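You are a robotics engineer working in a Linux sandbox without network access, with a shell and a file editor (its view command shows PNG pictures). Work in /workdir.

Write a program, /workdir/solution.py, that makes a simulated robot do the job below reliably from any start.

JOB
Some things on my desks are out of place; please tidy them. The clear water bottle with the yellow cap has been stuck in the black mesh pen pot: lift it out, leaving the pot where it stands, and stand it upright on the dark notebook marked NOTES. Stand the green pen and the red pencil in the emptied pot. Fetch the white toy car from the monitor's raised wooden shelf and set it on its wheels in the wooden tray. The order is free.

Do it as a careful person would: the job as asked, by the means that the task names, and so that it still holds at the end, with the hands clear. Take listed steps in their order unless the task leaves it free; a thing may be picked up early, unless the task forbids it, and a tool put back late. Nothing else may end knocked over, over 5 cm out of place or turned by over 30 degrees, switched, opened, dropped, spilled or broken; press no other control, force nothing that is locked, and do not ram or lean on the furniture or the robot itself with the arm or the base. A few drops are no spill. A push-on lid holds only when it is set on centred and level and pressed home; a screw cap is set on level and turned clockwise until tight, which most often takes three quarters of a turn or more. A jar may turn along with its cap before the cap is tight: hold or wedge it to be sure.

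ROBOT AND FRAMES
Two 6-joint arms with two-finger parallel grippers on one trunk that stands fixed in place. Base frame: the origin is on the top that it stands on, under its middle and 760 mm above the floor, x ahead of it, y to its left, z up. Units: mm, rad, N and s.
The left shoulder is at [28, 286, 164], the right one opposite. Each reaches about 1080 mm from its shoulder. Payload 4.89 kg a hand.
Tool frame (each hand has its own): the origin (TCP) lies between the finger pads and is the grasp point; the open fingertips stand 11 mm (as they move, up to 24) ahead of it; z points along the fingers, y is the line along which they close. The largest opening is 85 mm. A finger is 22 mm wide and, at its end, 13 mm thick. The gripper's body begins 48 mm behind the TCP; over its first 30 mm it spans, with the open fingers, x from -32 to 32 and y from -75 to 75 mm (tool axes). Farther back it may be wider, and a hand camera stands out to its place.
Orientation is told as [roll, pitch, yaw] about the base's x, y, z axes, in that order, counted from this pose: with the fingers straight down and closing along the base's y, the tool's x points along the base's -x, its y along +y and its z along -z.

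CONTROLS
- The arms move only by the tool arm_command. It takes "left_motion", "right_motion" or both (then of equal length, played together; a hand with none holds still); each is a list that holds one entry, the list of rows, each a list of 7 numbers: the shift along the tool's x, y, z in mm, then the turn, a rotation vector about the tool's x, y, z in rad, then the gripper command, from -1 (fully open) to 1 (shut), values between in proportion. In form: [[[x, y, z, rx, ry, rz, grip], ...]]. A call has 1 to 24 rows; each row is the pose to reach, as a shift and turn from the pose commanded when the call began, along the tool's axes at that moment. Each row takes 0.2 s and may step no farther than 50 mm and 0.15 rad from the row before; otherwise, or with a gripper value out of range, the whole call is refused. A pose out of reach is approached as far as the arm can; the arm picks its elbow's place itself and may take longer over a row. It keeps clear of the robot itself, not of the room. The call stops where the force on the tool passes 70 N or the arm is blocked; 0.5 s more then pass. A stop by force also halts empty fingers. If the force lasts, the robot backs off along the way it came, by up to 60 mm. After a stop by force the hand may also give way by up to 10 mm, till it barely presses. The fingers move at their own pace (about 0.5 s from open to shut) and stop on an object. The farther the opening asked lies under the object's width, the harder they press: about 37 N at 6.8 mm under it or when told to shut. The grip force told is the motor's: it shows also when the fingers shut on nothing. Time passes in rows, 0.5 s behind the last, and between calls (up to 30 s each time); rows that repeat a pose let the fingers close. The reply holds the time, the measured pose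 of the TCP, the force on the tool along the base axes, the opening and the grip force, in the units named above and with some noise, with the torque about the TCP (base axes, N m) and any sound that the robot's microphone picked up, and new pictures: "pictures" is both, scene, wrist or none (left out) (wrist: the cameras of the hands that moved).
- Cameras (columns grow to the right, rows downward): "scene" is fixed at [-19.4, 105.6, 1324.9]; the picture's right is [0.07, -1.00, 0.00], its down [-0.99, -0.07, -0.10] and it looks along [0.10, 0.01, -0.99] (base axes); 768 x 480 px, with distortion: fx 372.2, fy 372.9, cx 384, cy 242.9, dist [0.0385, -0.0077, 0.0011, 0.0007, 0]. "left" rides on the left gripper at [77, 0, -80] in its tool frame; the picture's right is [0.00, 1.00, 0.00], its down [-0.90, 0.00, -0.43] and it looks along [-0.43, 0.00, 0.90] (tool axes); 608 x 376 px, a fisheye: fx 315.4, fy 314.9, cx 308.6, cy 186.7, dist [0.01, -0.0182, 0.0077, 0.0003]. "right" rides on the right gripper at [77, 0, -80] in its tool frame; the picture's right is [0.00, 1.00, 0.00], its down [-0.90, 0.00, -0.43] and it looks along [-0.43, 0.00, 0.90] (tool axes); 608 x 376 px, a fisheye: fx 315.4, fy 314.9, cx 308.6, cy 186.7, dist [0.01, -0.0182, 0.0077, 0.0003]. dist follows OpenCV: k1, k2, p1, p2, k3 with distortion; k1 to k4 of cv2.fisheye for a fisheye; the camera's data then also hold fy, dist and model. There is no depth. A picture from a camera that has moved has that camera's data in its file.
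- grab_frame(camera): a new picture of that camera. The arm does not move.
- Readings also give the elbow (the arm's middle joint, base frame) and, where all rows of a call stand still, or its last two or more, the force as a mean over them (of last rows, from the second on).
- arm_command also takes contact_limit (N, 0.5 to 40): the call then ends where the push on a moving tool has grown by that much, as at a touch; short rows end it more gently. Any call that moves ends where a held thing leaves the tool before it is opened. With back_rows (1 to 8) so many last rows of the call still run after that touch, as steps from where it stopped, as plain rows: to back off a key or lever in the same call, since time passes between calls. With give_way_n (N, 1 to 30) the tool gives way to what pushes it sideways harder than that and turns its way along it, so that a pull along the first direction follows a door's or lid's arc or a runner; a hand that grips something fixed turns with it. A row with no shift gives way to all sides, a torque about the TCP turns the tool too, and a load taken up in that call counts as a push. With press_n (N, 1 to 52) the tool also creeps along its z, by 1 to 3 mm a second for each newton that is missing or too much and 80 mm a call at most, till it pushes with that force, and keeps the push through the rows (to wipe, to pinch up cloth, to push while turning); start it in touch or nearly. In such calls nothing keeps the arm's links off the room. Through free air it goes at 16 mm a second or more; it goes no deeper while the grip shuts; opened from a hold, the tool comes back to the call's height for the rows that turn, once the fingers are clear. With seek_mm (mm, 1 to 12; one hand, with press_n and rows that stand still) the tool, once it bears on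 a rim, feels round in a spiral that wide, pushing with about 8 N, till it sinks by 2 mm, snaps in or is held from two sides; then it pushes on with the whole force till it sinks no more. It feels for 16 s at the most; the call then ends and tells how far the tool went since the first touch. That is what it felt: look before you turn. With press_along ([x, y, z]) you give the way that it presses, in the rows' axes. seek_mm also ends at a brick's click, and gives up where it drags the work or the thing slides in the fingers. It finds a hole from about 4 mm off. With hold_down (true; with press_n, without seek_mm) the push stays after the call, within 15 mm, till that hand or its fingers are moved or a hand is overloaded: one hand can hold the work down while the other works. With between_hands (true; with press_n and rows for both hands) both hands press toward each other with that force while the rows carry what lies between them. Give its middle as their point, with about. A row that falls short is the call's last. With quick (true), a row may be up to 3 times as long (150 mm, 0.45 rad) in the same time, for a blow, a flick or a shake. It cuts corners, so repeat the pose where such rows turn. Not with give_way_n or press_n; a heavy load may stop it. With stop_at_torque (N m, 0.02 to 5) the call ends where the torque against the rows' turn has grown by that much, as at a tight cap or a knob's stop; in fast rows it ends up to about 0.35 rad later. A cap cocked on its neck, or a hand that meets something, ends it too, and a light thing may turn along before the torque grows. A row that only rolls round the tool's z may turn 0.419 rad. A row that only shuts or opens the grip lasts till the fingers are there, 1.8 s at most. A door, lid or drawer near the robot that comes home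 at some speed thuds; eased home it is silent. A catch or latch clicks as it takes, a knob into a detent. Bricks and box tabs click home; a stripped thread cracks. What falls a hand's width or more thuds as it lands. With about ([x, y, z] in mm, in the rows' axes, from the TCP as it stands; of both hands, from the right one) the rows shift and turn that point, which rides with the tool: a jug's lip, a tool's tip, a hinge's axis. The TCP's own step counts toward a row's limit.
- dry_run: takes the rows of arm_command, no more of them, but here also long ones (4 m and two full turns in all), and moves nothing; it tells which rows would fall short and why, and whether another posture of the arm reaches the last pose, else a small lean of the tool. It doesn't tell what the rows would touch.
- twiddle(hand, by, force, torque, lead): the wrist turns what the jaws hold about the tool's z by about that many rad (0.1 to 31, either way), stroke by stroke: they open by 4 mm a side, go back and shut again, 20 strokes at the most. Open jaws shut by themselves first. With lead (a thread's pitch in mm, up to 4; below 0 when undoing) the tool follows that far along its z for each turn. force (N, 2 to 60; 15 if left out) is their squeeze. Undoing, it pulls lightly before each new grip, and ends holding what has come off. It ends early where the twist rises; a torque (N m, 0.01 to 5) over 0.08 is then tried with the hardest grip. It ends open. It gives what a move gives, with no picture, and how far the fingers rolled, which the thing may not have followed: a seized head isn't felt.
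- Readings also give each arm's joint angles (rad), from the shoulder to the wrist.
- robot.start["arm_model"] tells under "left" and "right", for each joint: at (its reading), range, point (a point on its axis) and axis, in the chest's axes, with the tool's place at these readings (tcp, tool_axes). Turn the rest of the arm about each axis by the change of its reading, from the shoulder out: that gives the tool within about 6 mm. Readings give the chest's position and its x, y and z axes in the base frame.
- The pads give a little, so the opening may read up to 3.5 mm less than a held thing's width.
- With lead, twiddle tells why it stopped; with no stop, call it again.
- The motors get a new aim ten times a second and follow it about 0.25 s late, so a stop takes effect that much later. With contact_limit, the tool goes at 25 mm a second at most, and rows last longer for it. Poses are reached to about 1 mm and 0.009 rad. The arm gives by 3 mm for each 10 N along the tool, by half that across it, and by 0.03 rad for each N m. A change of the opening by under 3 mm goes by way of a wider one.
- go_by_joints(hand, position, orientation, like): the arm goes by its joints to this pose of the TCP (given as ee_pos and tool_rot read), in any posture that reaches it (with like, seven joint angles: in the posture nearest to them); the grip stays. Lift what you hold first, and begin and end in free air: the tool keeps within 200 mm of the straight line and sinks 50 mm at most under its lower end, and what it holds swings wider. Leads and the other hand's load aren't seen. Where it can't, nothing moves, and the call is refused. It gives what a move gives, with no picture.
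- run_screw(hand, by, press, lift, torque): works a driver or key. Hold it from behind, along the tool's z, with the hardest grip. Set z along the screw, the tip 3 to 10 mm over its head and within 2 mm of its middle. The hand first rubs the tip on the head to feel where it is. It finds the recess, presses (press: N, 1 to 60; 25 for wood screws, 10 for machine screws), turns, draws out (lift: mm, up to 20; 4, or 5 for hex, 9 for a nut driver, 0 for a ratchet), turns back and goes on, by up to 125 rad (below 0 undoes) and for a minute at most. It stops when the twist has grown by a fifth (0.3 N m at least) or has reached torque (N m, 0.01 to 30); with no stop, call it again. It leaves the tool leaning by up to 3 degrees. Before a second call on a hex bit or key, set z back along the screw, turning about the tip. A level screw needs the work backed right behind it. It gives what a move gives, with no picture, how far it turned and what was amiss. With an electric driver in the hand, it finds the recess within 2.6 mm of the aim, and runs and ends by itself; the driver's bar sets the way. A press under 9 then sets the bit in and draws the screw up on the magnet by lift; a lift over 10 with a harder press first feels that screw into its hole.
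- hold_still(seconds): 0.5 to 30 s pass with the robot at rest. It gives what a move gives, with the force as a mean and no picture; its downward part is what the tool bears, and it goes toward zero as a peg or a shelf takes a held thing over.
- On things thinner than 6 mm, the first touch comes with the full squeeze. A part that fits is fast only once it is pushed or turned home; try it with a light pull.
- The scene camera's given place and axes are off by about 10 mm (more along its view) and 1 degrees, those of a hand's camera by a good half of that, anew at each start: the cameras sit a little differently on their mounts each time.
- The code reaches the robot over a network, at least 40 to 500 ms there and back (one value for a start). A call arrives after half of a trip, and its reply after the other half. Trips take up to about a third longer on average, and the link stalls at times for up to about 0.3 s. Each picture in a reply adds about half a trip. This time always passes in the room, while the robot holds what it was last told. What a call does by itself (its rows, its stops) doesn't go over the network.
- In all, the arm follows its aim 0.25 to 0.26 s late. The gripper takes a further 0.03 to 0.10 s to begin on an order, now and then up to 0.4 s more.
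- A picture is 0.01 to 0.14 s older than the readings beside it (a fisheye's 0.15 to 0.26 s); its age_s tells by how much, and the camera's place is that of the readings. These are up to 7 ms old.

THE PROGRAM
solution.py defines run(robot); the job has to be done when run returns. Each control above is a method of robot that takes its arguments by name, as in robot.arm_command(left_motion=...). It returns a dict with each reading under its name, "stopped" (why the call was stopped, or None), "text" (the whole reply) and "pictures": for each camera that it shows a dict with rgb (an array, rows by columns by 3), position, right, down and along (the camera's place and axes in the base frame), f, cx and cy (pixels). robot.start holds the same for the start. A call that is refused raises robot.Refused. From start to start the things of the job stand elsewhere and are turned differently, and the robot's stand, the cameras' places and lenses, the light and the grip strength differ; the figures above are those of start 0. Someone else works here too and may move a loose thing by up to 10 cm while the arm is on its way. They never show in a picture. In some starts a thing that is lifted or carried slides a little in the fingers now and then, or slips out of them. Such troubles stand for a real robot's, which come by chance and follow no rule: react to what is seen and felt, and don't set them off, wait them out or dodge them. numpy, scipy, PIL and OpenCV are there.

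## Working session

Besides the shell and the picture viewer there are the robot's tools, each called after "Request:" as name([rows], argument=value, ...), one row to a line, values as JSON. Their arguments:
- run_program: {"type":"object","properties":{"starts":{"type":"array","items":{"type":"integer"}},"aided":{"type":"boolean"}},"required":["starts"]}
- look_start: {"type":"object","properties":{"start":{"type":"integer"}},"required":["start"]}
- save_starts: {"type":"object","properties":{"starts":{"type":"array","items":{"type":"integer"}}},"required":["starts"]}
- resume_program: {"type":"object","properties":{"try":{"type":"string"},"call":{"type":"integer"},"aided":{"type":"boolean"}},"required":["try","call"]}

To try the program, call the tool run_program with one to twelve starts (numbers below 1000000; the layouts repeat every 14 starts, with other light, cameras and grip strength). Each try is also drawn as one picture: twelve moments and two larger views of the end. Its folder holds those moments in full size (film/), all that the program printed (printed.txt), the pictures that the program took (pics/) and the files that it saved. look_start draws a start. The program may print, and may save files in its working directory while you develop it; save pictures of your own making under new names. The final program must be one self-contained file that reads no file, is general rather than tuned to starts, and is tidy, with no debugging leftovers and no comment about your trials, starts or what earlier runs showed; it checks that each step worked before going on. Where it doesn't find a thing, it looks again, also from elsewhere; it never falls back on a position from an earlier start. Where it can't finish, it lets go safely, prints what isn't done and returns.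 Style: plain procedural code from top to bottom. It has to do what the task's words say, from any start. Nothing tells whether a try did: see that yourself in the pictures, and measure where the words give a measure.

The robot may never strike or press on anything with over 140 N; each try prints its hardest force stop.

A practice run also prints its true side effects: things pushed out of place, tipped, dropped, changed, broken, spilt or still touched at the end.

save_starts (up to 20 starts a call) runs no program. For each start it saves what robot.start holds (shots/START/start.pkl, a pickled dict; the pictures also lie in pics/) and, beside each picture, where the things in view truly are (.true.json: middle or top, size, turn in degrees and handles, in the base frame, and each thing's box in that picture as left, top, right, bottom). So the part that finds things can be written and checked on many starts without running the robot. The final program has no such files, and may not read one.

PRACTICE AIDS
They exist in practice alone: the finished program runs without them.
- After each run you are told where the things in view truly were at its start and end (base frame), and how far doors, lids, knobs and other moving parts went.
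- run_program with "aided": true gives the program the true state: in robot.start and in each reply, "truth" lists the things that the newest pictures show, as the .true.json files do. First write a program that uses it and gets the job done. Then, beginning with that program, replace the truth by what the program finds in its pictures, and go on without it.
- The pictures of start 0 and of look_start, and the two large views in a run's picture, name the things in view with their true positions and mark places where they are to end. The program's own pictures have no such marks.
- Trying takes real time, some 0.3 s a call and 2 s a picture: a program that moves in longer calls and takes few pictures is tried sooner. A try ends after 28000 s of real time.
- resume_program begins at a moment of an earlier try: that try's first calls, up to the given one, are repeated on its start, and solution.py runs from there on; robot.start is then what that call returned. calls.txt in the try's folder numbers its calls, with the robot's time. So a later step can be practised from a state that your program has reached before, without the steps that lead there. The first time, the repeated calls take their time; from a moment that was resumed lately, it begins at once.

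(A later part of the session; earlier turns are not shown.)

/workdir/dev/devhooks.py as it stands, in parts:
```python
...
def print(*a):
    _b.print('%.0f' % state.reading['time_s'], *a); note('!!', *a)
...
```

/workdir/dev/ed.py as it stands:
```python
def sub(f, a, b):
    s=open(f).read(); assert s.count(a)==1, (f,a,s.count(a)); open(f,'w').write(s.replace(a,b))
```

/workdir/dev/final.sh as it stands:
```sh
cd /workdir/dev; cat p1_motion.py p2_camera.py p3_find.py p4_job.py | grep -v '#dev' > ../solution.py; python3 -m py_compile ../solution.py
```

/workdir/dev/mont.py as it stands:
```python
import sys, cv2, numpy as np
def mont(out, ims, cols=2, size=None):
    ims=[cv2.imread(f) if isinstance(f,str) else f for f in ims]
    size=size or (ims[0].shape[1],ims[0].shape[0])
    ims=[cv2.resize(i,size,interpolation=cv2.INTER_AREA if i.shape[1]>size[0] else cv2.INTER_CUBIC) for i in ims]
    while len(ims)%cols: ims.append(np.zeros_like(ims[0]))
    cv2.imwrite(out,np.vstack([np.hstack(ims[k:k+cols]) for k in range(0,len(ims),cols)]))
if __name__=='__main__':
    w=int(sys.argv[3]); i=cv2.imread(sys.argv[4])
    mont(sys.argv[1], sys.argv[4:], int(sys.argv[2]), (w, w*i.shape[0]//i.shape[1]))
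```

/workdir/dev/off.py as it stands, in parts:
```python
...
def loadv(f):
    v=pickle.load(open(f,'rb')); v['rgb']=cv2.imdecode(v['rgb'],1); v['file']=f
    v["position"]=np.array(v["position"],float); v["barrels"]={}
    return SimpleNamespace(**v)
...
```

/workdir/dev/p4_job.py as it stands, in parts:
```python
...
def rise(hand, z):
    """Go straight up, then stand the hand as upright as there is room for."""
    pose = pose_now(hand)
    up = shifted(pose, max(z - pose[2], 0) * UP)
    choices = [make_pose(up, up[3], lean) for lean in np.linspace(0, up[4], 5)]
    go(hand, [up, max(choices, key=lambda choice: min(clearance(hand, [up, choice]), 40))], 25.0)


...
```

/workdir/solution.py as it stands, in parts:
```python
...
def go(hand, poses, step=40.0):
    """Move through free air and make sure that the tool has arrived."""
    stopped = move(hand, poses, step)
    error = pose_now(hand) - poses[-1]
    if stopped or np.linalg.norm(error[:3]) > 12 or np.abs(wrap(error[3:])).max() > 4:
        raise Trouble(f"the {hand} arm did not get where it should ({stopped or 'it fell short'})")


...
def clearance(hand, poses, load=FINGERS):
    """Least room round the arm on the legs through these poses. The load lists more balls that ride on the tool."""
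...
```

Request:
run_program(starts=[28,31,36,33,32], aided=true)

```text
start 28: the program ran to its end; ended at 686 s after 184 calls; force stops 0; side effects: none; picture: runs/045_start28/film.png
truly, at the start (base frame, mm): water bottle middle [400.0, 0.0, 111.0], turned 0.0 degrees; notebook middle [440.0, -160.0, 7.0], turned -88.0 degrees; pen middle [108.0, 7.0, 5.0], turned -103.0 degrees; pen pot top [400.0, 0.0, 4.0], turned 0.0 degrees; pencil middle [122.0, -89.0, 4.0], turned 1.0 degrees; toy coupe middle [-53.0, 947.0, 167.0], turned 4.0 degrees; wooden tray top [530.0, 60.0, 6.0], turned 90.0 degrees; spray bottle trigger middle [563.0, -270.0, 225.0], turned to -0.0 degrees (shut 0.0, open 20.0); lid middle [400.0, 0.0, 214.0], turned 0.0 degrees; spray bottle middle [600.0, -270.0, 135.0], turned 0.0 degrees; guitar capo middle [512.0, -312.0, 6.0], turned 100.0 degrees; capo jaw middle [526.0, -310.0, 6.0], turned to -0.0 degrees (shut 0.0, open 25.0); power strip switch middle [652.0, 215.0, 40.0], turned to 12.0 degrees (shut -12.0, open 12.0); wooden tray middle [530.0, 60.0, 23.0], turned 90.0 degrees; water dish middle [590.0, -400.0, 20.0], turned 0.0 degrees; patch lead middle [408.0, -375.0, 11.0]
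truly, at the end (base frame, mm): water bottle middle [400.0, 0.0, 111.0], turned 0.0 degrees; notebook middle [440.0, -160.0, 7.0], turned -88.0 degrees; pen middle [108.0, 7.0, 5.0], turned -103.0 degrees; pencil middle [122.0, -89.0, 4.0], turned 1.0 degrees; toy coupe middle [523.0, 62.0, 18.0], turned 180.0 degrees; wooden tray top [530.0, 60.0, 6.0], turned 90.0 degrees; studio speaker middle [97.0, 1036.0, 247.0], turned -17.0 degrees
truly, parts that move: spray bottle trigger turns from 0 (shut) to 20 (open) degrees: -0 at the start, -0 to -0 on the way, -0 at the end; capo jaw turns from 0 (shut) to 25 (open) degrees: -0 at the start, -0 to -0 on the way, -0 at the end; power strip switch turns from -12 (shut) to 12 (open) degrees: 12 at the start, 12 to 12 on the way, 12 at the end; drive tone knob turns from 0 (shut) to 270 (open) degrees: 135 at the start, 135 to 135 on the way, 135 at the end; tempo dial turns from 0 (shut) to 270 (open) degrees: 67.5 at the start, 67.5 to 67.5 on the way, 67.5 at the end; metronome switch turns from -12 (shut) to 12 (open) degrees: -12 at the start, -12 to -12 on the way, -12 at the end; drive gain knob turns from 0 (shut) to 270 (open) degrees: 135 at the start, 135 to 135 on the way, 135 at the end; drive pedal footswitch slides from 0 (shut) to 2 (open) mm: -0 at the start, -0 to -0 on the way, -0 at the end
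674 car done

start 31: the program ran to its end; ended at 344 s after 161 calls; force stops 0; side effects: none; picture: runs/045_start31/film.png
truly, at the start (base frame, mm): water bottle middle [400.0, 0.0, 111.0], turned 0.0 degrees; notebook middle [440.0, -160.0, 7.0], turned -88.0 degrees; pen middle [162.0, -219.0, 5.0], turned 34.0 degrees; pen pot top [400.0, 0.0, 4.0], turned 0.0 degrees; pencil middle [154.0, 33.0, 4.0], turned 66.0 degrees; toy coupe middle [-53.0, 947.0, 167.0], turned 4.0 degrees; wooden tray top [530.0, 60.0, 6.0], turned 90.0 degrees; spray bottle trigger middle [563.0, -270.0, 225.0], turned to -0.0 degrees (shut 0.0, open 20.0); lid middle [400.0, 0.0, 214.0], turned 0.0 degrees; spray bottle middle [600.0, -270.0, 135.0], turned 0.0 degrees; power strip switch middle [652.0, 215.0, 40.0], turned to 12.0 degrees (shut -12.0, open 12.0); guitar capo middle [512.0, -312.0, 6.0], turned 100.0 degrees; capo jaw middle [526.0, -310.0, 6.0], turned to -0.0 degrees (shut 0.0, open 25.0); wooden tray middle [530.0, 60.0, 23.0], turned 90.0 degrees; drive gain knob middle [316.0, -298.0, 43.0], turned to 135.0 degrees (shut 0.0, open 270.0); drive tone knob middle [316.0, -332.0, 43.0], turned to 135.0 degrees (shut 0.0, open 270.0)
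truly, at the end (base frame, mm): water bottle middle [400.0, 0.0, 111.0], turned 0.0 degrees; notebook middle [440.0, -160.0, 7.0], turned -88.0 degrees; pen middle [162.0, -219.0, 5.0], turned 34.0 degrees; pencil middle [154.0, 33.0, 4.0], turned 66.0 degrees; toy coupe middle [522.0, 71.0, 18.0], turned 134.0 degrees; wooden tray top [530.0, 60.0, 6.0], turned 90.0 degrees; monitor power button middle [117.0, 897.0, 356.0], slid to -0.0 (shut 0.0, open 1.0); brightness button middle [78.0, 905.0, 356.0], slid to -0.0 (shut 0.0, open 1.0); microphone middle [320.0, 1090.0, 529.0], turned 0.0 degrees; studio speaker middle [97.0, 1036.0, 247.0], turned -17.0 degrees
truly, parts that move: spray bottle trigger turns from 0 (shut) to 20 (open) degrees: -0 at the start, -0 to -0 on the way, -0 at the end; power strip switch turns from -12 (shut) to 12 (open) degrees: 12 at the start, 12 to 12 on the way, 12 at the end; capo jaw turns from 0 (shut) to 25 (open) degrees: -0 at the start, -0 to -0 on the way, -0 at the end; drive gain knob turns from 0 (shut) to 270 (open) degrees: 135 at the start, 135 to 135 on the way, 135 at the end; drive tone knob turns from 0 (shut) to 270 (open) degrees: 135 at the start, 135 to 135 on the way, 135 at the end; tempo dial turns from 0 (shut) to 270 (open) degrees: 67.5 at the start, 67.5 to 67.5 on the way, 67.5 at the end; metronome switch turns from -12 (shut) to 12 (open) degrees: -12 at the start, -12 to -12 on the way, -12 at the end; drive pedal footswitch slides from 0 (shut) to 2 (open) mm: -0 at the start, -0 to -0 on the way, -0 at the end
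237 car into the tray: the fingers are 0 mm apart and do not hold it as they should
332 car done

start 36: the program ran to its end; ended at 304 s after 139 calls; force stops 0; side effects: none; picture: runs/045_start36/film.png
truly, at the start (base frame, mm): water bottle middle [350.0, 0.0, 111.0], turned 0.0 degrees; notebook middle [390.0, -160.0, 7.0], turned -88.0 degrees; pen middle [61.0, 133.0, 5.0], turned 17.0 degrees; pen pot top [350.0, 0.0, 4.0], turned 0.0 degrees; pencil middle [219.0, -89.0, 4.0], turned 91.0 degrees; toy coupe middle [-103.0, 947.0, 167.0], turned 4.0 degrees; wooden tray top [480.0, 60.0, 6.0], turned 90.0 degrees; spray bottle trigger middle [513.0, -270.0, 225.0], turned to -0.0 degrees (shut 0.0, open 20.0); spray bottle middle [550.0, -270.0, 135.0], turned 0.0 degrees; power strip switch middle [602.0, 215.0, 40.0], turned to 12.0 degrees (shut -12.0, open 12.0); lid middle [350.0, 0.0, 214.0], turned 0.0 degrees; capo jaw middle [476.0, -310.0, 6.0], turned to -0.0 degrees (shut 0.0, open 25.0); guitar capo middle [462.0, -312.0, 6.0], turned 100.0 degrees; water dish middle [540.0, -400.0, 20.0], turned 0.0 degrees; aa battery middle [451.0, 314.0, 7.0], turned 20.0 degrees; patch lead middle [358.0, -375.0, 11.0]
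truly, at the end (base frame, mm): water bottle middle [350.0, 0.0, 111.0], turned 0.0 degrees; notebook middle [390.0, -160.0, 7.0], turned -88.0 degrees; pen middle [61.0, 133.0, 5.0], turned 17.0 degrees; pencil middle [219.0, -89.0, 4.0], turned 91.0 degrees; toy coupe middle [481.0, 65.0, 18.0], turned -134.0 degrees; wooden tray top [484.0, 61.0, 6.0], turned 90.0 degrees; studio speaker middle [58.0, 1039.0, 247.0], turned -11.0 degrees
truly, parts that move: spray bottle trigger turns from 0 (shut) to 20 (open) degrees: -0 at the start, -0 to -0 on the way, -0 at the end; power strip switch turns from -12 (shut) to 12 (open) degrees: 12 at the start, 12 to 12 on the way, 12 at the end; capo jaw turns from 0 (shut) to 25 (open) degrees: -0 at the start, -0 to -0 on the way, -0 at the end; drive gain knob turns from 0 (shut) to 270 (open) degrees: 135 at the start, 135 to 135 on the way, 135 at the end; drive pedal footswitch slides from 0 (shut) to 2 (open) mm: -0 at the start, -0 to -0 on the way, -0 at the end; drive tone knob turns from 0 (shut) to 270 (open) degrees: 135 at the start, 135 to 135 on the way, 135 at the end; tempo dial turns from 0 (shut) to 270 (open) degrees: 67.5 at the start, 67.5 to 67.5 on the way, 67.5 at the end; metronome switch turns from -12 (shut) to 12 (open) degrees: -12 at the start, -12 to -12 on the way, -12 at the end
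292 car done

start 33: the program ran to its end; ended at 1108 s after 254 calls; force stops 0; side effects: none; picture: runs/045_start33/film.png
truly, at the start (base frame, mm): water bottle middle [350.0, 0.0, 111.0], turned 0.0 degrees; notebook middle [390.0, -160.0, 7.0], turned -88.0 degrees; pen middle [135.0, 45.0, 5.0], turned -91.0 degrees; pen pot top [350.0, 0.0, 4.0], turned 0.0 degrees; pencil middle [207.0, -116.0, 4.0], turned 82.0 degrees; toy coupe middle [-103.0, 947.0, 167.0], turned 4.0 degrees; wooden tray top [480.0, 60.0, 6.0], turned 90.0 degrees; spray bottle trigger middle [513.0, -270.0, 225.0], turned to -0.0 degrees (shut 0.0, open 20.0); power strip switch middle [602.0, 215.0, 40.0], turned to 12.0 degrees (shut -12.0, open 12.0); spray bottle middle [550.0, -270.0, 135.0], turned 0.0 degrees; water dish middle [540.0, -400.0, 20.0], turned 0.0 degrees; lid middle [350.0, 0.0, 214.0], turned 0.0 degrees; wooden tray middle [480.0, 60.0, 23.0], turned 90.0 degrees; crumpled paper ball middle [499.0, -520.0, 16.0]; capo jaw middle [476.0, -310.0, 6.0], turned to -0.0 degrees (shut 0.0, open 25.0); aa battery middle [451.0, 314.0, 7.0], turned 20.0 degrees
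truly, at the end (base frame, mm): water bottle middle [350.0, 0.0, 111.0], turned 0.0 degrees; notebook middle [390.0, -160.0, 7.0], turned -88.0 degrees; pen middle [135.0, 45.0, 5.0], turned -91.0 degrees; pencil middle [207.0, -116.0, 4.0], turned 82.0 degrees; toy coupe middle [482.0, 63.0, 18.0], turned -42.0 degrees; wooden tray top [480.0, 60.0, 6.0], turned 90.0 degrees; studio speaker middle [47.0, 1036.0, 247.0], turned -17.0 degrees
truly, parts that move: spray bottle trigger turns from 0 (shut) to 20 (open) degrees: -0 at the start, -0 to -0 on the way, -0 at the end; power strip switch turns from -12 (shut) to 12 (open) degrees: 12 at the start, 12 to 12 on the way, 12 at the end; capo jaw turns from 0 (shut) to 25 (open) degrees: -0 at the start, -0 to -0 on the way, -0 at the end; drive gain knob turns from 0 (shut) to 270 (open) degrees: 135 at the start, 135 to 135 on the way, 135 at the end; drive pedal footswitch slides from 0 (shut) to 2 (open) mm: -0 at the start, -0 to -0 on the way, -0 at the end; drive tone knob turns from 0 (shut) to 270 (open) degrees: 135 at the start, 135 to 135 on the way, 135 at the end; tempo dial turns from 0 (shut) to 270 (open) degrees: 67.5 at the start, 67.5 to 67.5 on the way, 67.5 at the end; metronome switch turns from -12 (shut) to 12 (open) degrees: -12 at the start, -12 to -12 on the way, -12 at the end
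647 car into the tray: the fingertips did not meet the surface beside the car
1097 car done

start 32: the program ran to its end; ended at 337 s after 173 calls; force stops 0; side effects: none; picture: runs/045_start32/film.png
truly, at the start (base frame, mm): water bottle middle [350.0, 50.0, 111.0], turned 0.0 degrees; notebook middle [390.0, -110.0, 7.0], turned -88.0 degrees; pen middle [112.0, 219.0, 5.0], turned -50.0 degrees; pen pot top [350.0, 50.0, 4.0], turned 0.0 degrees; pencil middle [120.0, -111.0, 4.0], turned 132.0 degrees; toy coupe middle [-103.0, 997.0, 167.0], turned 4.0 degrees; wooden tray top [480.0, 110.0, 6.0], turned 90.0 degrees; spray bottle trigger middle [513.0, -220.0, 225.0], turned to -0.0 degrees (shut 0.0, open 20.0); power strip switch middle [602.0, 265.0, 40.0], turned to 12.0 degrees (shut -12.0, open 12.0); spray bottle middle [550.0, -220.0, 135.0], turned 0.0 degrees; lid middle [350.0, 50.0, 214.0], turned 0.0 degrees; aa battery middle [451.0, 364.0, 7.0], turned 20.0 degrees; guitar string box middle [491.0, 468.0, 12.0], turned -81.0 degrees; bass string box middle [495.0, 468.0, 4.0], turned -90.0 degrees; wooden tray middle [480.0, 110.0, 23.0], turned 90.0 degrees; capo jaw middle [476.0, -260.0, 6.0], turned to -0.0 degrees (shut 0.0, open 25.0)
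truly, at the end (base frame, mm): water bottle middle [350.0, 50.0, 111.0], turned 0.0 degrees; notebook middle [390.0, -110.0, 7.0], turned -88.0 degrees; pen middle [112.0, 219.0, 5.0], turned -50.0 degrees; pencil middle [120.0, -111.0, 4.0], turned 132.0 degrees; toy coupe middle [474.0, 109.0, 18.0], turned 179.0 degrees; wooden tray top [480.0, 110.0, 6.0], turned 90.0 degrees
truly, parts that move: spray bottle trigger turns from 0 (shut) to 20 (open) degrees: -0 at the start, -0 to -0 on the way, -0 at the end; power strip switch turns from -12 (shut) to 12 (open) degrees: 12 at the start, 12 to 12 on the way, 12 at the end; capo jaw turns from 0 (shut) to 25 (open) degrees: -0 at the start, -0 to -0 on the way, -0 at the end; tempo dial turns from 0 (shut) to 270 (open) degrees: 67.5 at the start, 67.5 to 67.5 on the way, 67.5 at the end; drive gain knob turns from 0 (shut) to 270 (open) degrees: 135 at the start, 135 to 135 on the way, 135 at the end; drive pedal footswitch slides from 0 (shut) to 2 (open) mm: -0 at the start, -0 to -0 on the way, -0 at the end; drive tone knob turns from 0 (shut) to 270 (open) degrees: 135 at the start, 135 to 135 on the way, 135 at the end; echo time knob turns from 0 (shut) to 270 (open) degrees: 135 at the start, 135 to 135 on the way, 135 at the end
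224 car into the tray: the fingers are 0 mm apart and do not hold it as they should
326 car done
```

```bash
cd /workdir/runs; for s in 36 33 31 32 28; do echo == $s; sed -n '/PUT/,$p' 045_start$s/log.txt | grep -v "find tray\|fit_car\|None $" | cut -c1-150 | head -24; done; cd ../dev; python3 - <<'EOF'
from off import *
run='045_start36'
for f in sorted(glob.glob(f'../runs/{run}/v*.pkl')):
    v=loadv(f); o=[(t['name'],t['centre']) for t in v.truth or [] if 'centre' in t and t['name'] in ('studio speaker','wooden tray')]
    if o: print(os.path.basename(f),o)
EOF
```

```text
== 36
89 168.0 PUT shelf -110 45 -15 50 edge 900.0
92 179.1 set_opening 45 45.2 [-109.6  855.3   50.5  -14.7  -44.7]
108 220.5 find car 29-30 [-109.4  856.6   11.7] err [ 1.6  1.6 -0.3] yaw 161 (163.0) roll 0.0 (tilt 0) 0.81 
109 220.5 reach_from_above [-111.  853.   16.  251.  -42.] 85.0 False 9
110 228.5 set_opening 85.0 85.2 [145.3 738.6 399.8  85.2  14.9]
118 248.9 stop stopped in row 20 (left hand): the force on the tool changed by as muc [-110.4, 853.6, 15.5] [-0.3, 0.6, 0.2]
120 251.5 set_opening 0 74.0 [-110.5  853.5   20.   251.4  -42.3]
128 277.7 stop stopped in row 19 (left hand): the force on the tool changed by as muc [479.0, 63.6, 25.9] [0.6, -1.0, 1.1]
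130 280.4 set_opening 102.0 85.4 [479.1  64.   26.7 -44.8 -42.1]
137 291.6 find car 33-34 [480.5  66.4  14.9] err [-0.5  1.4 -3.1] yaw 225 (-134.0) roll 0.0 (tilt 0) 0.88 
137 291.6 !! car done
== 33
87 150.3 PUT base 100 130 130 60 edge 900.0
90 158.6 set_opening 45 45.6 [ 37.  548.8  59.8 130.3 -44.9]
152 601.1 find car 39-44 [ 39.2 548.   12.4] err [-3.8  6.   0.4] yaw 125 (-58.0) roll 0.0 (tilt 0) 0.69 
153 601.1 reach_from_above [ 37. 551.  22. 125. -42.] 55.0 False 22
154 633.0 set_opening 55.0 55.3 [355.9 474.1 400.1  90.1 -14.9]
161 646.7 !! car into the tray: the fingertips did not meet the surface beside the car
223 1024.9 find car 60-65 [ 39.9 547.5  13.3] err [-3.1  5.5  1.3] yaw 124 (-58.0) roll 0.0 (tilt 0) 0.66 
224 1024.9 dry left hand would fall short: row 8 (row 8: the arm would meet the robot's body; short by 13.0 mm and 0.0 rad; another posture of the arm
225 1024.9 reach_from_above [ 40. 551.  16.  94. -42.] 85.0 False -23
226 1041.5 set_opening 85.0 85.2 [356.9 471.5 400.2  89.7 -15.1]
233 1056.0 stop stopped in row 20 (left hand): the force on the tool changed by as muc [41.7, 545.8, 15.4] [-0.2, 0.5, 0.5]
235 1059.4 set_opening 0 27.0 [ 40.4 546.8  27.8  93.9 -42. ]
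242 1079.6 stop stopped in row 19 (left hand): the force on the tool changed by as muc [483.1, 63.0, 34.3] [0.5, 1.2, 0.8]
244 1082.0 set_opening 55.0 55.1 [483.2  63.3  35.  134.7 -42.3]
252 1096.6 find car 68-69 [481.9  64.8  15.6] err [-0.1  1.8 -2.4] yaw 318 (-42.0) roll 0.0 (tilt 0) 0.87 
252 1096.6 !! car done
== 31
87 163.0 PUT mast 40 -80 -60 45 edge 890.0
93 185.3 set_opening 45 44.6 [ 40.8 -79.8  45.3 -59.6 -41.9]
107 211.4 find car 28-29 [ 32.8 -87.   10. ] err [-0.2 -1.  -2. ] yaw 113 (115.0) roll 0.0 (tilt 0) 0.89 
108 211.4 reach_from_above [ 34. -91.  22. -67. -42.] 55.0 False 22
109 220.3 set_opening 55.0 54.9 [  62.6 -178.7  321.1  -76.5  -10.1]
116 234.3 stop stopped in row 19 (left hand): the force on the tool changed by as muc [35.3, -90.4, 22.2] [0.5, -0.6, 0.1]
118 237.2 set_opening 0 0.2 [ 35.4 -90.5  26.9 -66.6 -42.2]
118 237.2 !! car into the tray: the fingers are 0 mm apart and do not hold it as they should
119 238.8 set_opening 25.2 24.8 [ 35.4 -90.5  26.9 -66.6 -42.2]
133 265.4 find car 34-35 [  69.4 -178.4   10.5] err [ 1.4 -0.4 -1.5] yaw 118 (116.0) roll 0.0 (tilt 0) 0.82 
134 265.4 reach_from_above [  71. -182.   23.  -62.  -25.] 55.0 False 15
135 278.9 set_opening 55.0 55.4 [  56.4 -188.2  319.7  -77.8  -10. ]
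142 292.9 stop stopped in row 19 (left hand): the force on the tool changed by as muc [74.0, -189.7, 22.8] [-0.4, -0.4, 0.2]
144 295.5 set_opening 0 26.6 [  73.7 -189.    27.3  -62.5  -25.2]
150 318.3 stop stopped in row 19 (left hand): the force on the tool changed by as muc [530.9, 61.9, 33.5] [0.0, 0.8, 0.3]
152 320.9 set_opening 54.6 54.9 [531.3  61.9  34.4 -45.3 -24.9]
159 332.0 find car 38-39 [522.9  69.9  14.8] err [ 0.9 -1.1 -3.2] yaw 133 (134.0) roll 0.0 (tilt 0) 0.83 
159 332.0 !! car done
== 32
89 147.9 PUT shelf -60 38 -50 70 edge 950.0
92 159.3 set_opening 45 44.4 [-60.2 911.6  66.8 -49.9 -45.2]
94 164.2 route [527. 156. 320. -22. -10.] z 320.0 room -inf
108 193.4 find car 29-30 [-65.6 917.2  10. ] err [ 1.4  0.2 -2. ] yaw 128 (129.0) roll 0.0 (tilt 0) 0.78 
109 193.4 dry left hand would fall short: row 3, 4, 5, 6, 7 (row 3: joint 6 at its end (1 is at the shoulder); short by 15.0 mm and 0.489 rad; another
110 193.4 dry left hand would fall short: row 3, 4, 5, 6, 7 (row 3: joint 6 at its end (1 is at the shoulder); short by 15.0 mm and 0.506 rad; another
111 193.4 reach_from_above [-67. 914.  16. 248. -42.] 85.0 False -96
112 201.7 set_opening 85.0 84.7 [145.3 737.5 398.7  84.9  15. ]
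120 218.5 stop stopped in row 19 (left hand): the force on the tool changed by as muc [-67.4, 913.2, 16.0] [-1.4, -0.7, 1.3]
122 221.0 set_opening 0 29.6 [-66.2 914.7  27.3 248.3 -42.2]
124 223.6 !! car into the tray: the fingers are 0 mm apart and do not hold it as they should
125 225.0 set_opening 25.0 24.7 [-72.4 893.7  95.1 248.9 -42.1]
142 262.7 find car 35-36 [-32.9 864.9  10.1] err [-0.9 -0.1 -1.9] yaw 77 (76.0) roll 0.0 (tilt 0) 0.81 
143 262.7 reach_from_above [-34. 861.  22. 257. -42.] 55.0 False 22
144 271.6 set_opening 55.0 54.8 [142.7 738.3 400.8  84.7  15.1]
152 288.1 stop stopped in row 19 (left hand): the force on the tool changed by as muc [-34.0, 859.6, 22.2] [-0.4, 0.8, 1.1]
154 290.7 set_opening 0 26.7 [-33.7 859.3  26.8 256.8 -42.1]
162 314.2 stop stopped in row 19 (left hand): the force on the tool changed by as muc [480.0, 109.4, 33.2] [0.0, -0.6, 2.0]
164 316.3 set_opening 54.7 54.5 [480.2 109.4  34.    0.1 -41.6]
171 325.9 find car 39-40 [474.3 109.8  15.3] err [ 0.3  0.8 -2.7] yaw 179 (179.0) roll 0.0 (tilt 0) 0.88 
171 325.9 !! car done
== 28
86 138.2 PUT base 58 128 58 50 edge 900.0
90 149.1 set_opening 45 45.7 [130.8 537.9  50.3  58.4 -43.6]
155 595.3 find car 40-45 [136.5 521.6  10.7] err [-0.5  1.6 -1.3] yaw 237 (-122.0) roll 0.0 (tilt 0) 0.74 
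156 595.3 reach_from_above [139. 525.  22.  57. -42.] 55.0 False 22
157 627.0 set_opening 55.0 55.3 [356.5 472.2 398.7  89.9 -14.9]
164 640.6 stop stopped in row 19 (left hand): the force on the tool changed by as muc [139.1, 525.0, 22.1] [1.0, 0.0, 0.8]
166 642.8 set_opening 0 26.6 [138.3 526.1  26.9  57.1 -41.8]
173 661.7 stop stopped in row 14 (left hand): the force on the tool changed by as muc [528.0, 61.8, 50.1] [0.6, -0.4, 0.2]
175 664.1 set_opening 54.6 54.2 [528.7  62.1  52.    0.2 -41.8]
182 673.7 find car 48-49 [524.6  61.9  16.7] err [ 1.6 -0.1 -1.3] yaw 180 (180.0) roll 0.0 (tilt 0) 0.87 
182 673.7 !! car done
v001_survey.pkl [('wooden tray', [480.0, 60.0, 23.0])]
v002_survey.pkl [('wooden tray', [480.0, 60.0, 23.0])]
v003_survey.pkl [('wooden tray', [480.0, 60.0, 23.0])]
v004_survey.pkl [('wooden tray', [480.0, 60.0, 23.0])]
v011_survey.pkl [('wooden tray', [480.0, 60.0, 23.0])]
v012_survey.pkl [('wooden tray', [480.0, 60.0, 23.0])]
v013_survey.pkl [('studio speaker', [47.0, 1036.0, 247.0])]
v014_survey.pkl [('studio speaker', [47.0, 1036.0, 247.0])]
v015_survey.pkl [('studio speaker', [47.0, 1036.0, 247.0])]
v016_survey.pkl [('studio speaker', [47.0, 1036.0, 247.0])]
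v017_survey.pkl [('studio speaker', [47.0, 1036.0, 247.0])]
v018_survey.pkl [('studio speaker', [47.0, 1036.0, 247.0])]
v019_survey.pkl [('studio speaker', [47.0, 1036.0, 247.0])]
v020_survey.pkl [('studio speaker', [47.0, 1036.0, 247.0])]
v021_locate.pkl [('studio speaker', [47.0, 1036.0, 247.0])]
v022_locate.pkl [('studio speaker', [47.0, 1036.0, 247.0])]
v023_locate.pkl [('studio speaker', [47.0, 1036.0, 247.0])]
v027_locate.pkl [('wooden tray', [480.0, 60.0, 23.0])]
v028_locate.pkl [('wooden tray', [480.0, 60.0, 23.0])]
v029_locate.pkl [('studio speaker', [58.0, 1039.0, 247.0])]
v030_locate.pkl [('studio speaker', [58.0, 1039.0, 247.0])]
v033_locate.pkl [('wooden tray', [484.0, 61.0, 23.0])]
v034_locate.pkl [('wooden tray', [484.0, 61.0, 23.0])]
```

```bash
cd /workdir/dev; python3 - <<'EOF'
from ed import sub
sub('p4_job.py','''    go(hand, [up, max(choices, key=lambda choice: min(clearance(hand, [up, choice]), 40))], 25.0)''',
'''    best = max(choices, key=lambda pose: [min(clearance(hand, way), 40) for way in ([up, pose], [pose])])
    go(hand, [up, best], 25.0)''')
EOF
sh final.sh; python3 lint.py; diff final_039.py ../solution.py
```

```text
unused top: {'run'}
1402 lines 70032 bytes; max len 120
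['__dict__', 'attempts_left', 'blocked', 'hand', 'leaning', 'missed_cap', 'mount', 'opening', 'places', 'posts', 'reading', 'robot', 'way_in']
62a63,65
> # Grips by the hand's turn from the car's length: how good each is, the opening for it and the widths that it may hold.
> CAR_GRIPS = {0: (10, 55.0, (CAR_HEIGHT, CAR_WIDTH)), 90: (0, FULL_OPENING, (CAR_LENGTH, CAR_LENGTH))}
> ASKEW_GRIP = (-35, FULL_OPENING, (CAR_HEIGHT, CAR_LENGTH))
146,147c149,150
<     axes, base = tool_axes(pose), arm_base(hand)
<     ahead = flat(heading(hand, pose))
---
>     axes, base, direction = tool_axes(pose), arm_base(hand), heading(hand, pose)
>     ahead = flat(direction)
151c154
<     if math.hypot(*(wrist - base)[:2]) < WRIST_OFFSET + 50 or np.linalg.norm(link) < 0.35:
---
>     if abs(direction) > 167 or math.hypot(*(wrist - base)[:2]) < WRIST_OFFSET + 50 or np.linalg.norm(link) < 0.35:
722c725
< def car_from(patch, z):
---
> def car_from(patch, z, shorter=10):
729c732
<     if -10 < length - CAR_LENGTH < 8 + longer and 12 < width < CAR_WIDTH + 8 + wider:
---
>     if -shorter < length - CAR_LENGTH < 8 + longer and 12 < width < CAR_WIDTH + 8 + wider:
785a789,795
> def glimpse_car(views):
>     """The car on the desk if one view alone shows it very plainly. Its wheels may cut its white patch short."""
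>     cars = [(view, car_from(patch, CAR_MIDDLE, 24)) for view in views for patch in patches_in(view, "car")]
>     fits = [fit_car([view], car, (-7, -1, 5)) for view, car in cars if car]
>     return max((fit for fit in fits if fit and fit.score > 0.65), key=lambda fit: fit.score, default=None)
> 
> 
792c802
<         return find_car(views)
---
>         return find_car(views) or glimpse_car(views[-2:])
945c955
<     """Go straight up, then stand the hand more upright if that leaves the arm more room."""
---
>     """Go straight up, then stand the hand as upright as there is room for."""
948,949c958,960
<     choices = [make_pose(up, up[3], lean) for lean in np.linspace(up[4], 0, 5)]
<     go(hand, [up, max(choices, key=lambda choice: min(clearance(hand, [choice]), 100))], 25.0)
---
>     choices = [make_pose(up, up[3], lean) for lean in np.linspace(0, up[4], 5)]
>     best = max(choices, key=lambda pose: [min(clearance(hand, way), 40) for way in ([up, pose], [pose])])
>     go(hand, [up, best], 25.0)
1231c1242
<     """Come down on the car: best slanting and across its width, but end to end if it has to be rolled."""
---
>     """Come down on the car: best across its width, but end to end if it has to be rolled, or askew if hemmed in."""
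1233,1234c1244,1245
<     for turn, lean in product((0, 90, 180, 270), (ROLL_LEANS[0], CAR_LEAN, -25, -10)):
<         opening, widths = (FULL_OPENING, (CAR_LENGTH, CAR_LENGTH)) if turn % 180 else (55.0, (CAR_HEIGHT, CAR_WIDTH))
---
>     for turn, lean, slant in product(range(0, 360, 30), (ROLL_LEANS[0], CAR_LEAN, -25, -10), (0, 0.4)):
>         liking, opening, widths = CAR_GRIPS.get(turn % 180, ASKEW_GRIP)
1236,1242c1247,1253
<         way = [shifted(grasp, height * UP) for height in (200, 60, 10, 0)]
<         rolls = car.roll != 0 and lean == ROLL_LEANS[0] and abs(off_roll(car, grasp[3])) < 45
<         room = clearance(hand, way, fingertips(opening))
<         liking = 10 * (turn % 180 == 0) + 40 * rolls - 0.4 * abs(lean - CAR_LEAN)
<         if clearance(hand, way, []) > 0 and not tried_before(grasp):
<             plans.append(SimpleNamespace(way=way, opening=opening, widths=widths, rolls=rolls,
<                                          merit=min(room, 12) + liking - 60 * (room < 0)))
---
>         way = [shifted(grasp, 10 * UP + far * (UP + slant * flat(grasp[3]))) for far in (190, 50, 0)] + [grasp]
>         rolls = car.roll != 0 and lean == ROLL_LEANS[0] and abs(off_roll(car, grasp[3])) < 15
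>         # The last stretch goes by feel, so it may be tight.
>         if not tried_before(grasp) and clearance(hand, way, []) > -12 and clearance(hand, way[:2], []) > 0:
>             room = clearance(hand, way, fingertips(opening))
>             merit = liking + 40 * rolls + min(room, 12) - 60 * (room < 0) - 0.4 * abs(lean - CAR_LEAN) + slant
>             plans.append(SimpleNamespace(way=way, opening=opening, widths=widths, rolls=rolls, merit=merit))
1271c1282
<     grasp = shifted(pose_now(hand), (tip_drop(plan.widths[1], grasp[4]) - tip_drop(plan.opening, grasp[4]) + 1.5) * UP)
---
>     grasp = shifted(pose_now(hand), (tip_drop(plan.widths[0], grasp[4]) - tip_drop(plan.opening, grasp[4]) + 1.5) * UP)
1281c1292
<         go(hand, [shifted(grasp, 80 * UP)], 20.0)
---
>         go(hand, [shifted(pose, 20 * UP) for pose in state.way_in[:0:-1]], 20.0)
1288c1299
<     floor = tray.middle * LEVEL + (FLOORS["tray"] + tip_drop(plan.widths[1], lean) + 1) * UP
---
>     floor = tray.middle * LEVEL + (FLOORS["tray"] + tip_drop(plan.widths[0], lean) + 1) * UP
1321c1332
<         goal[2] = tip_drop(plan.widths[1], lean)
---
>         goal[2] = tip_drop(plan.widths[0], lean)
```

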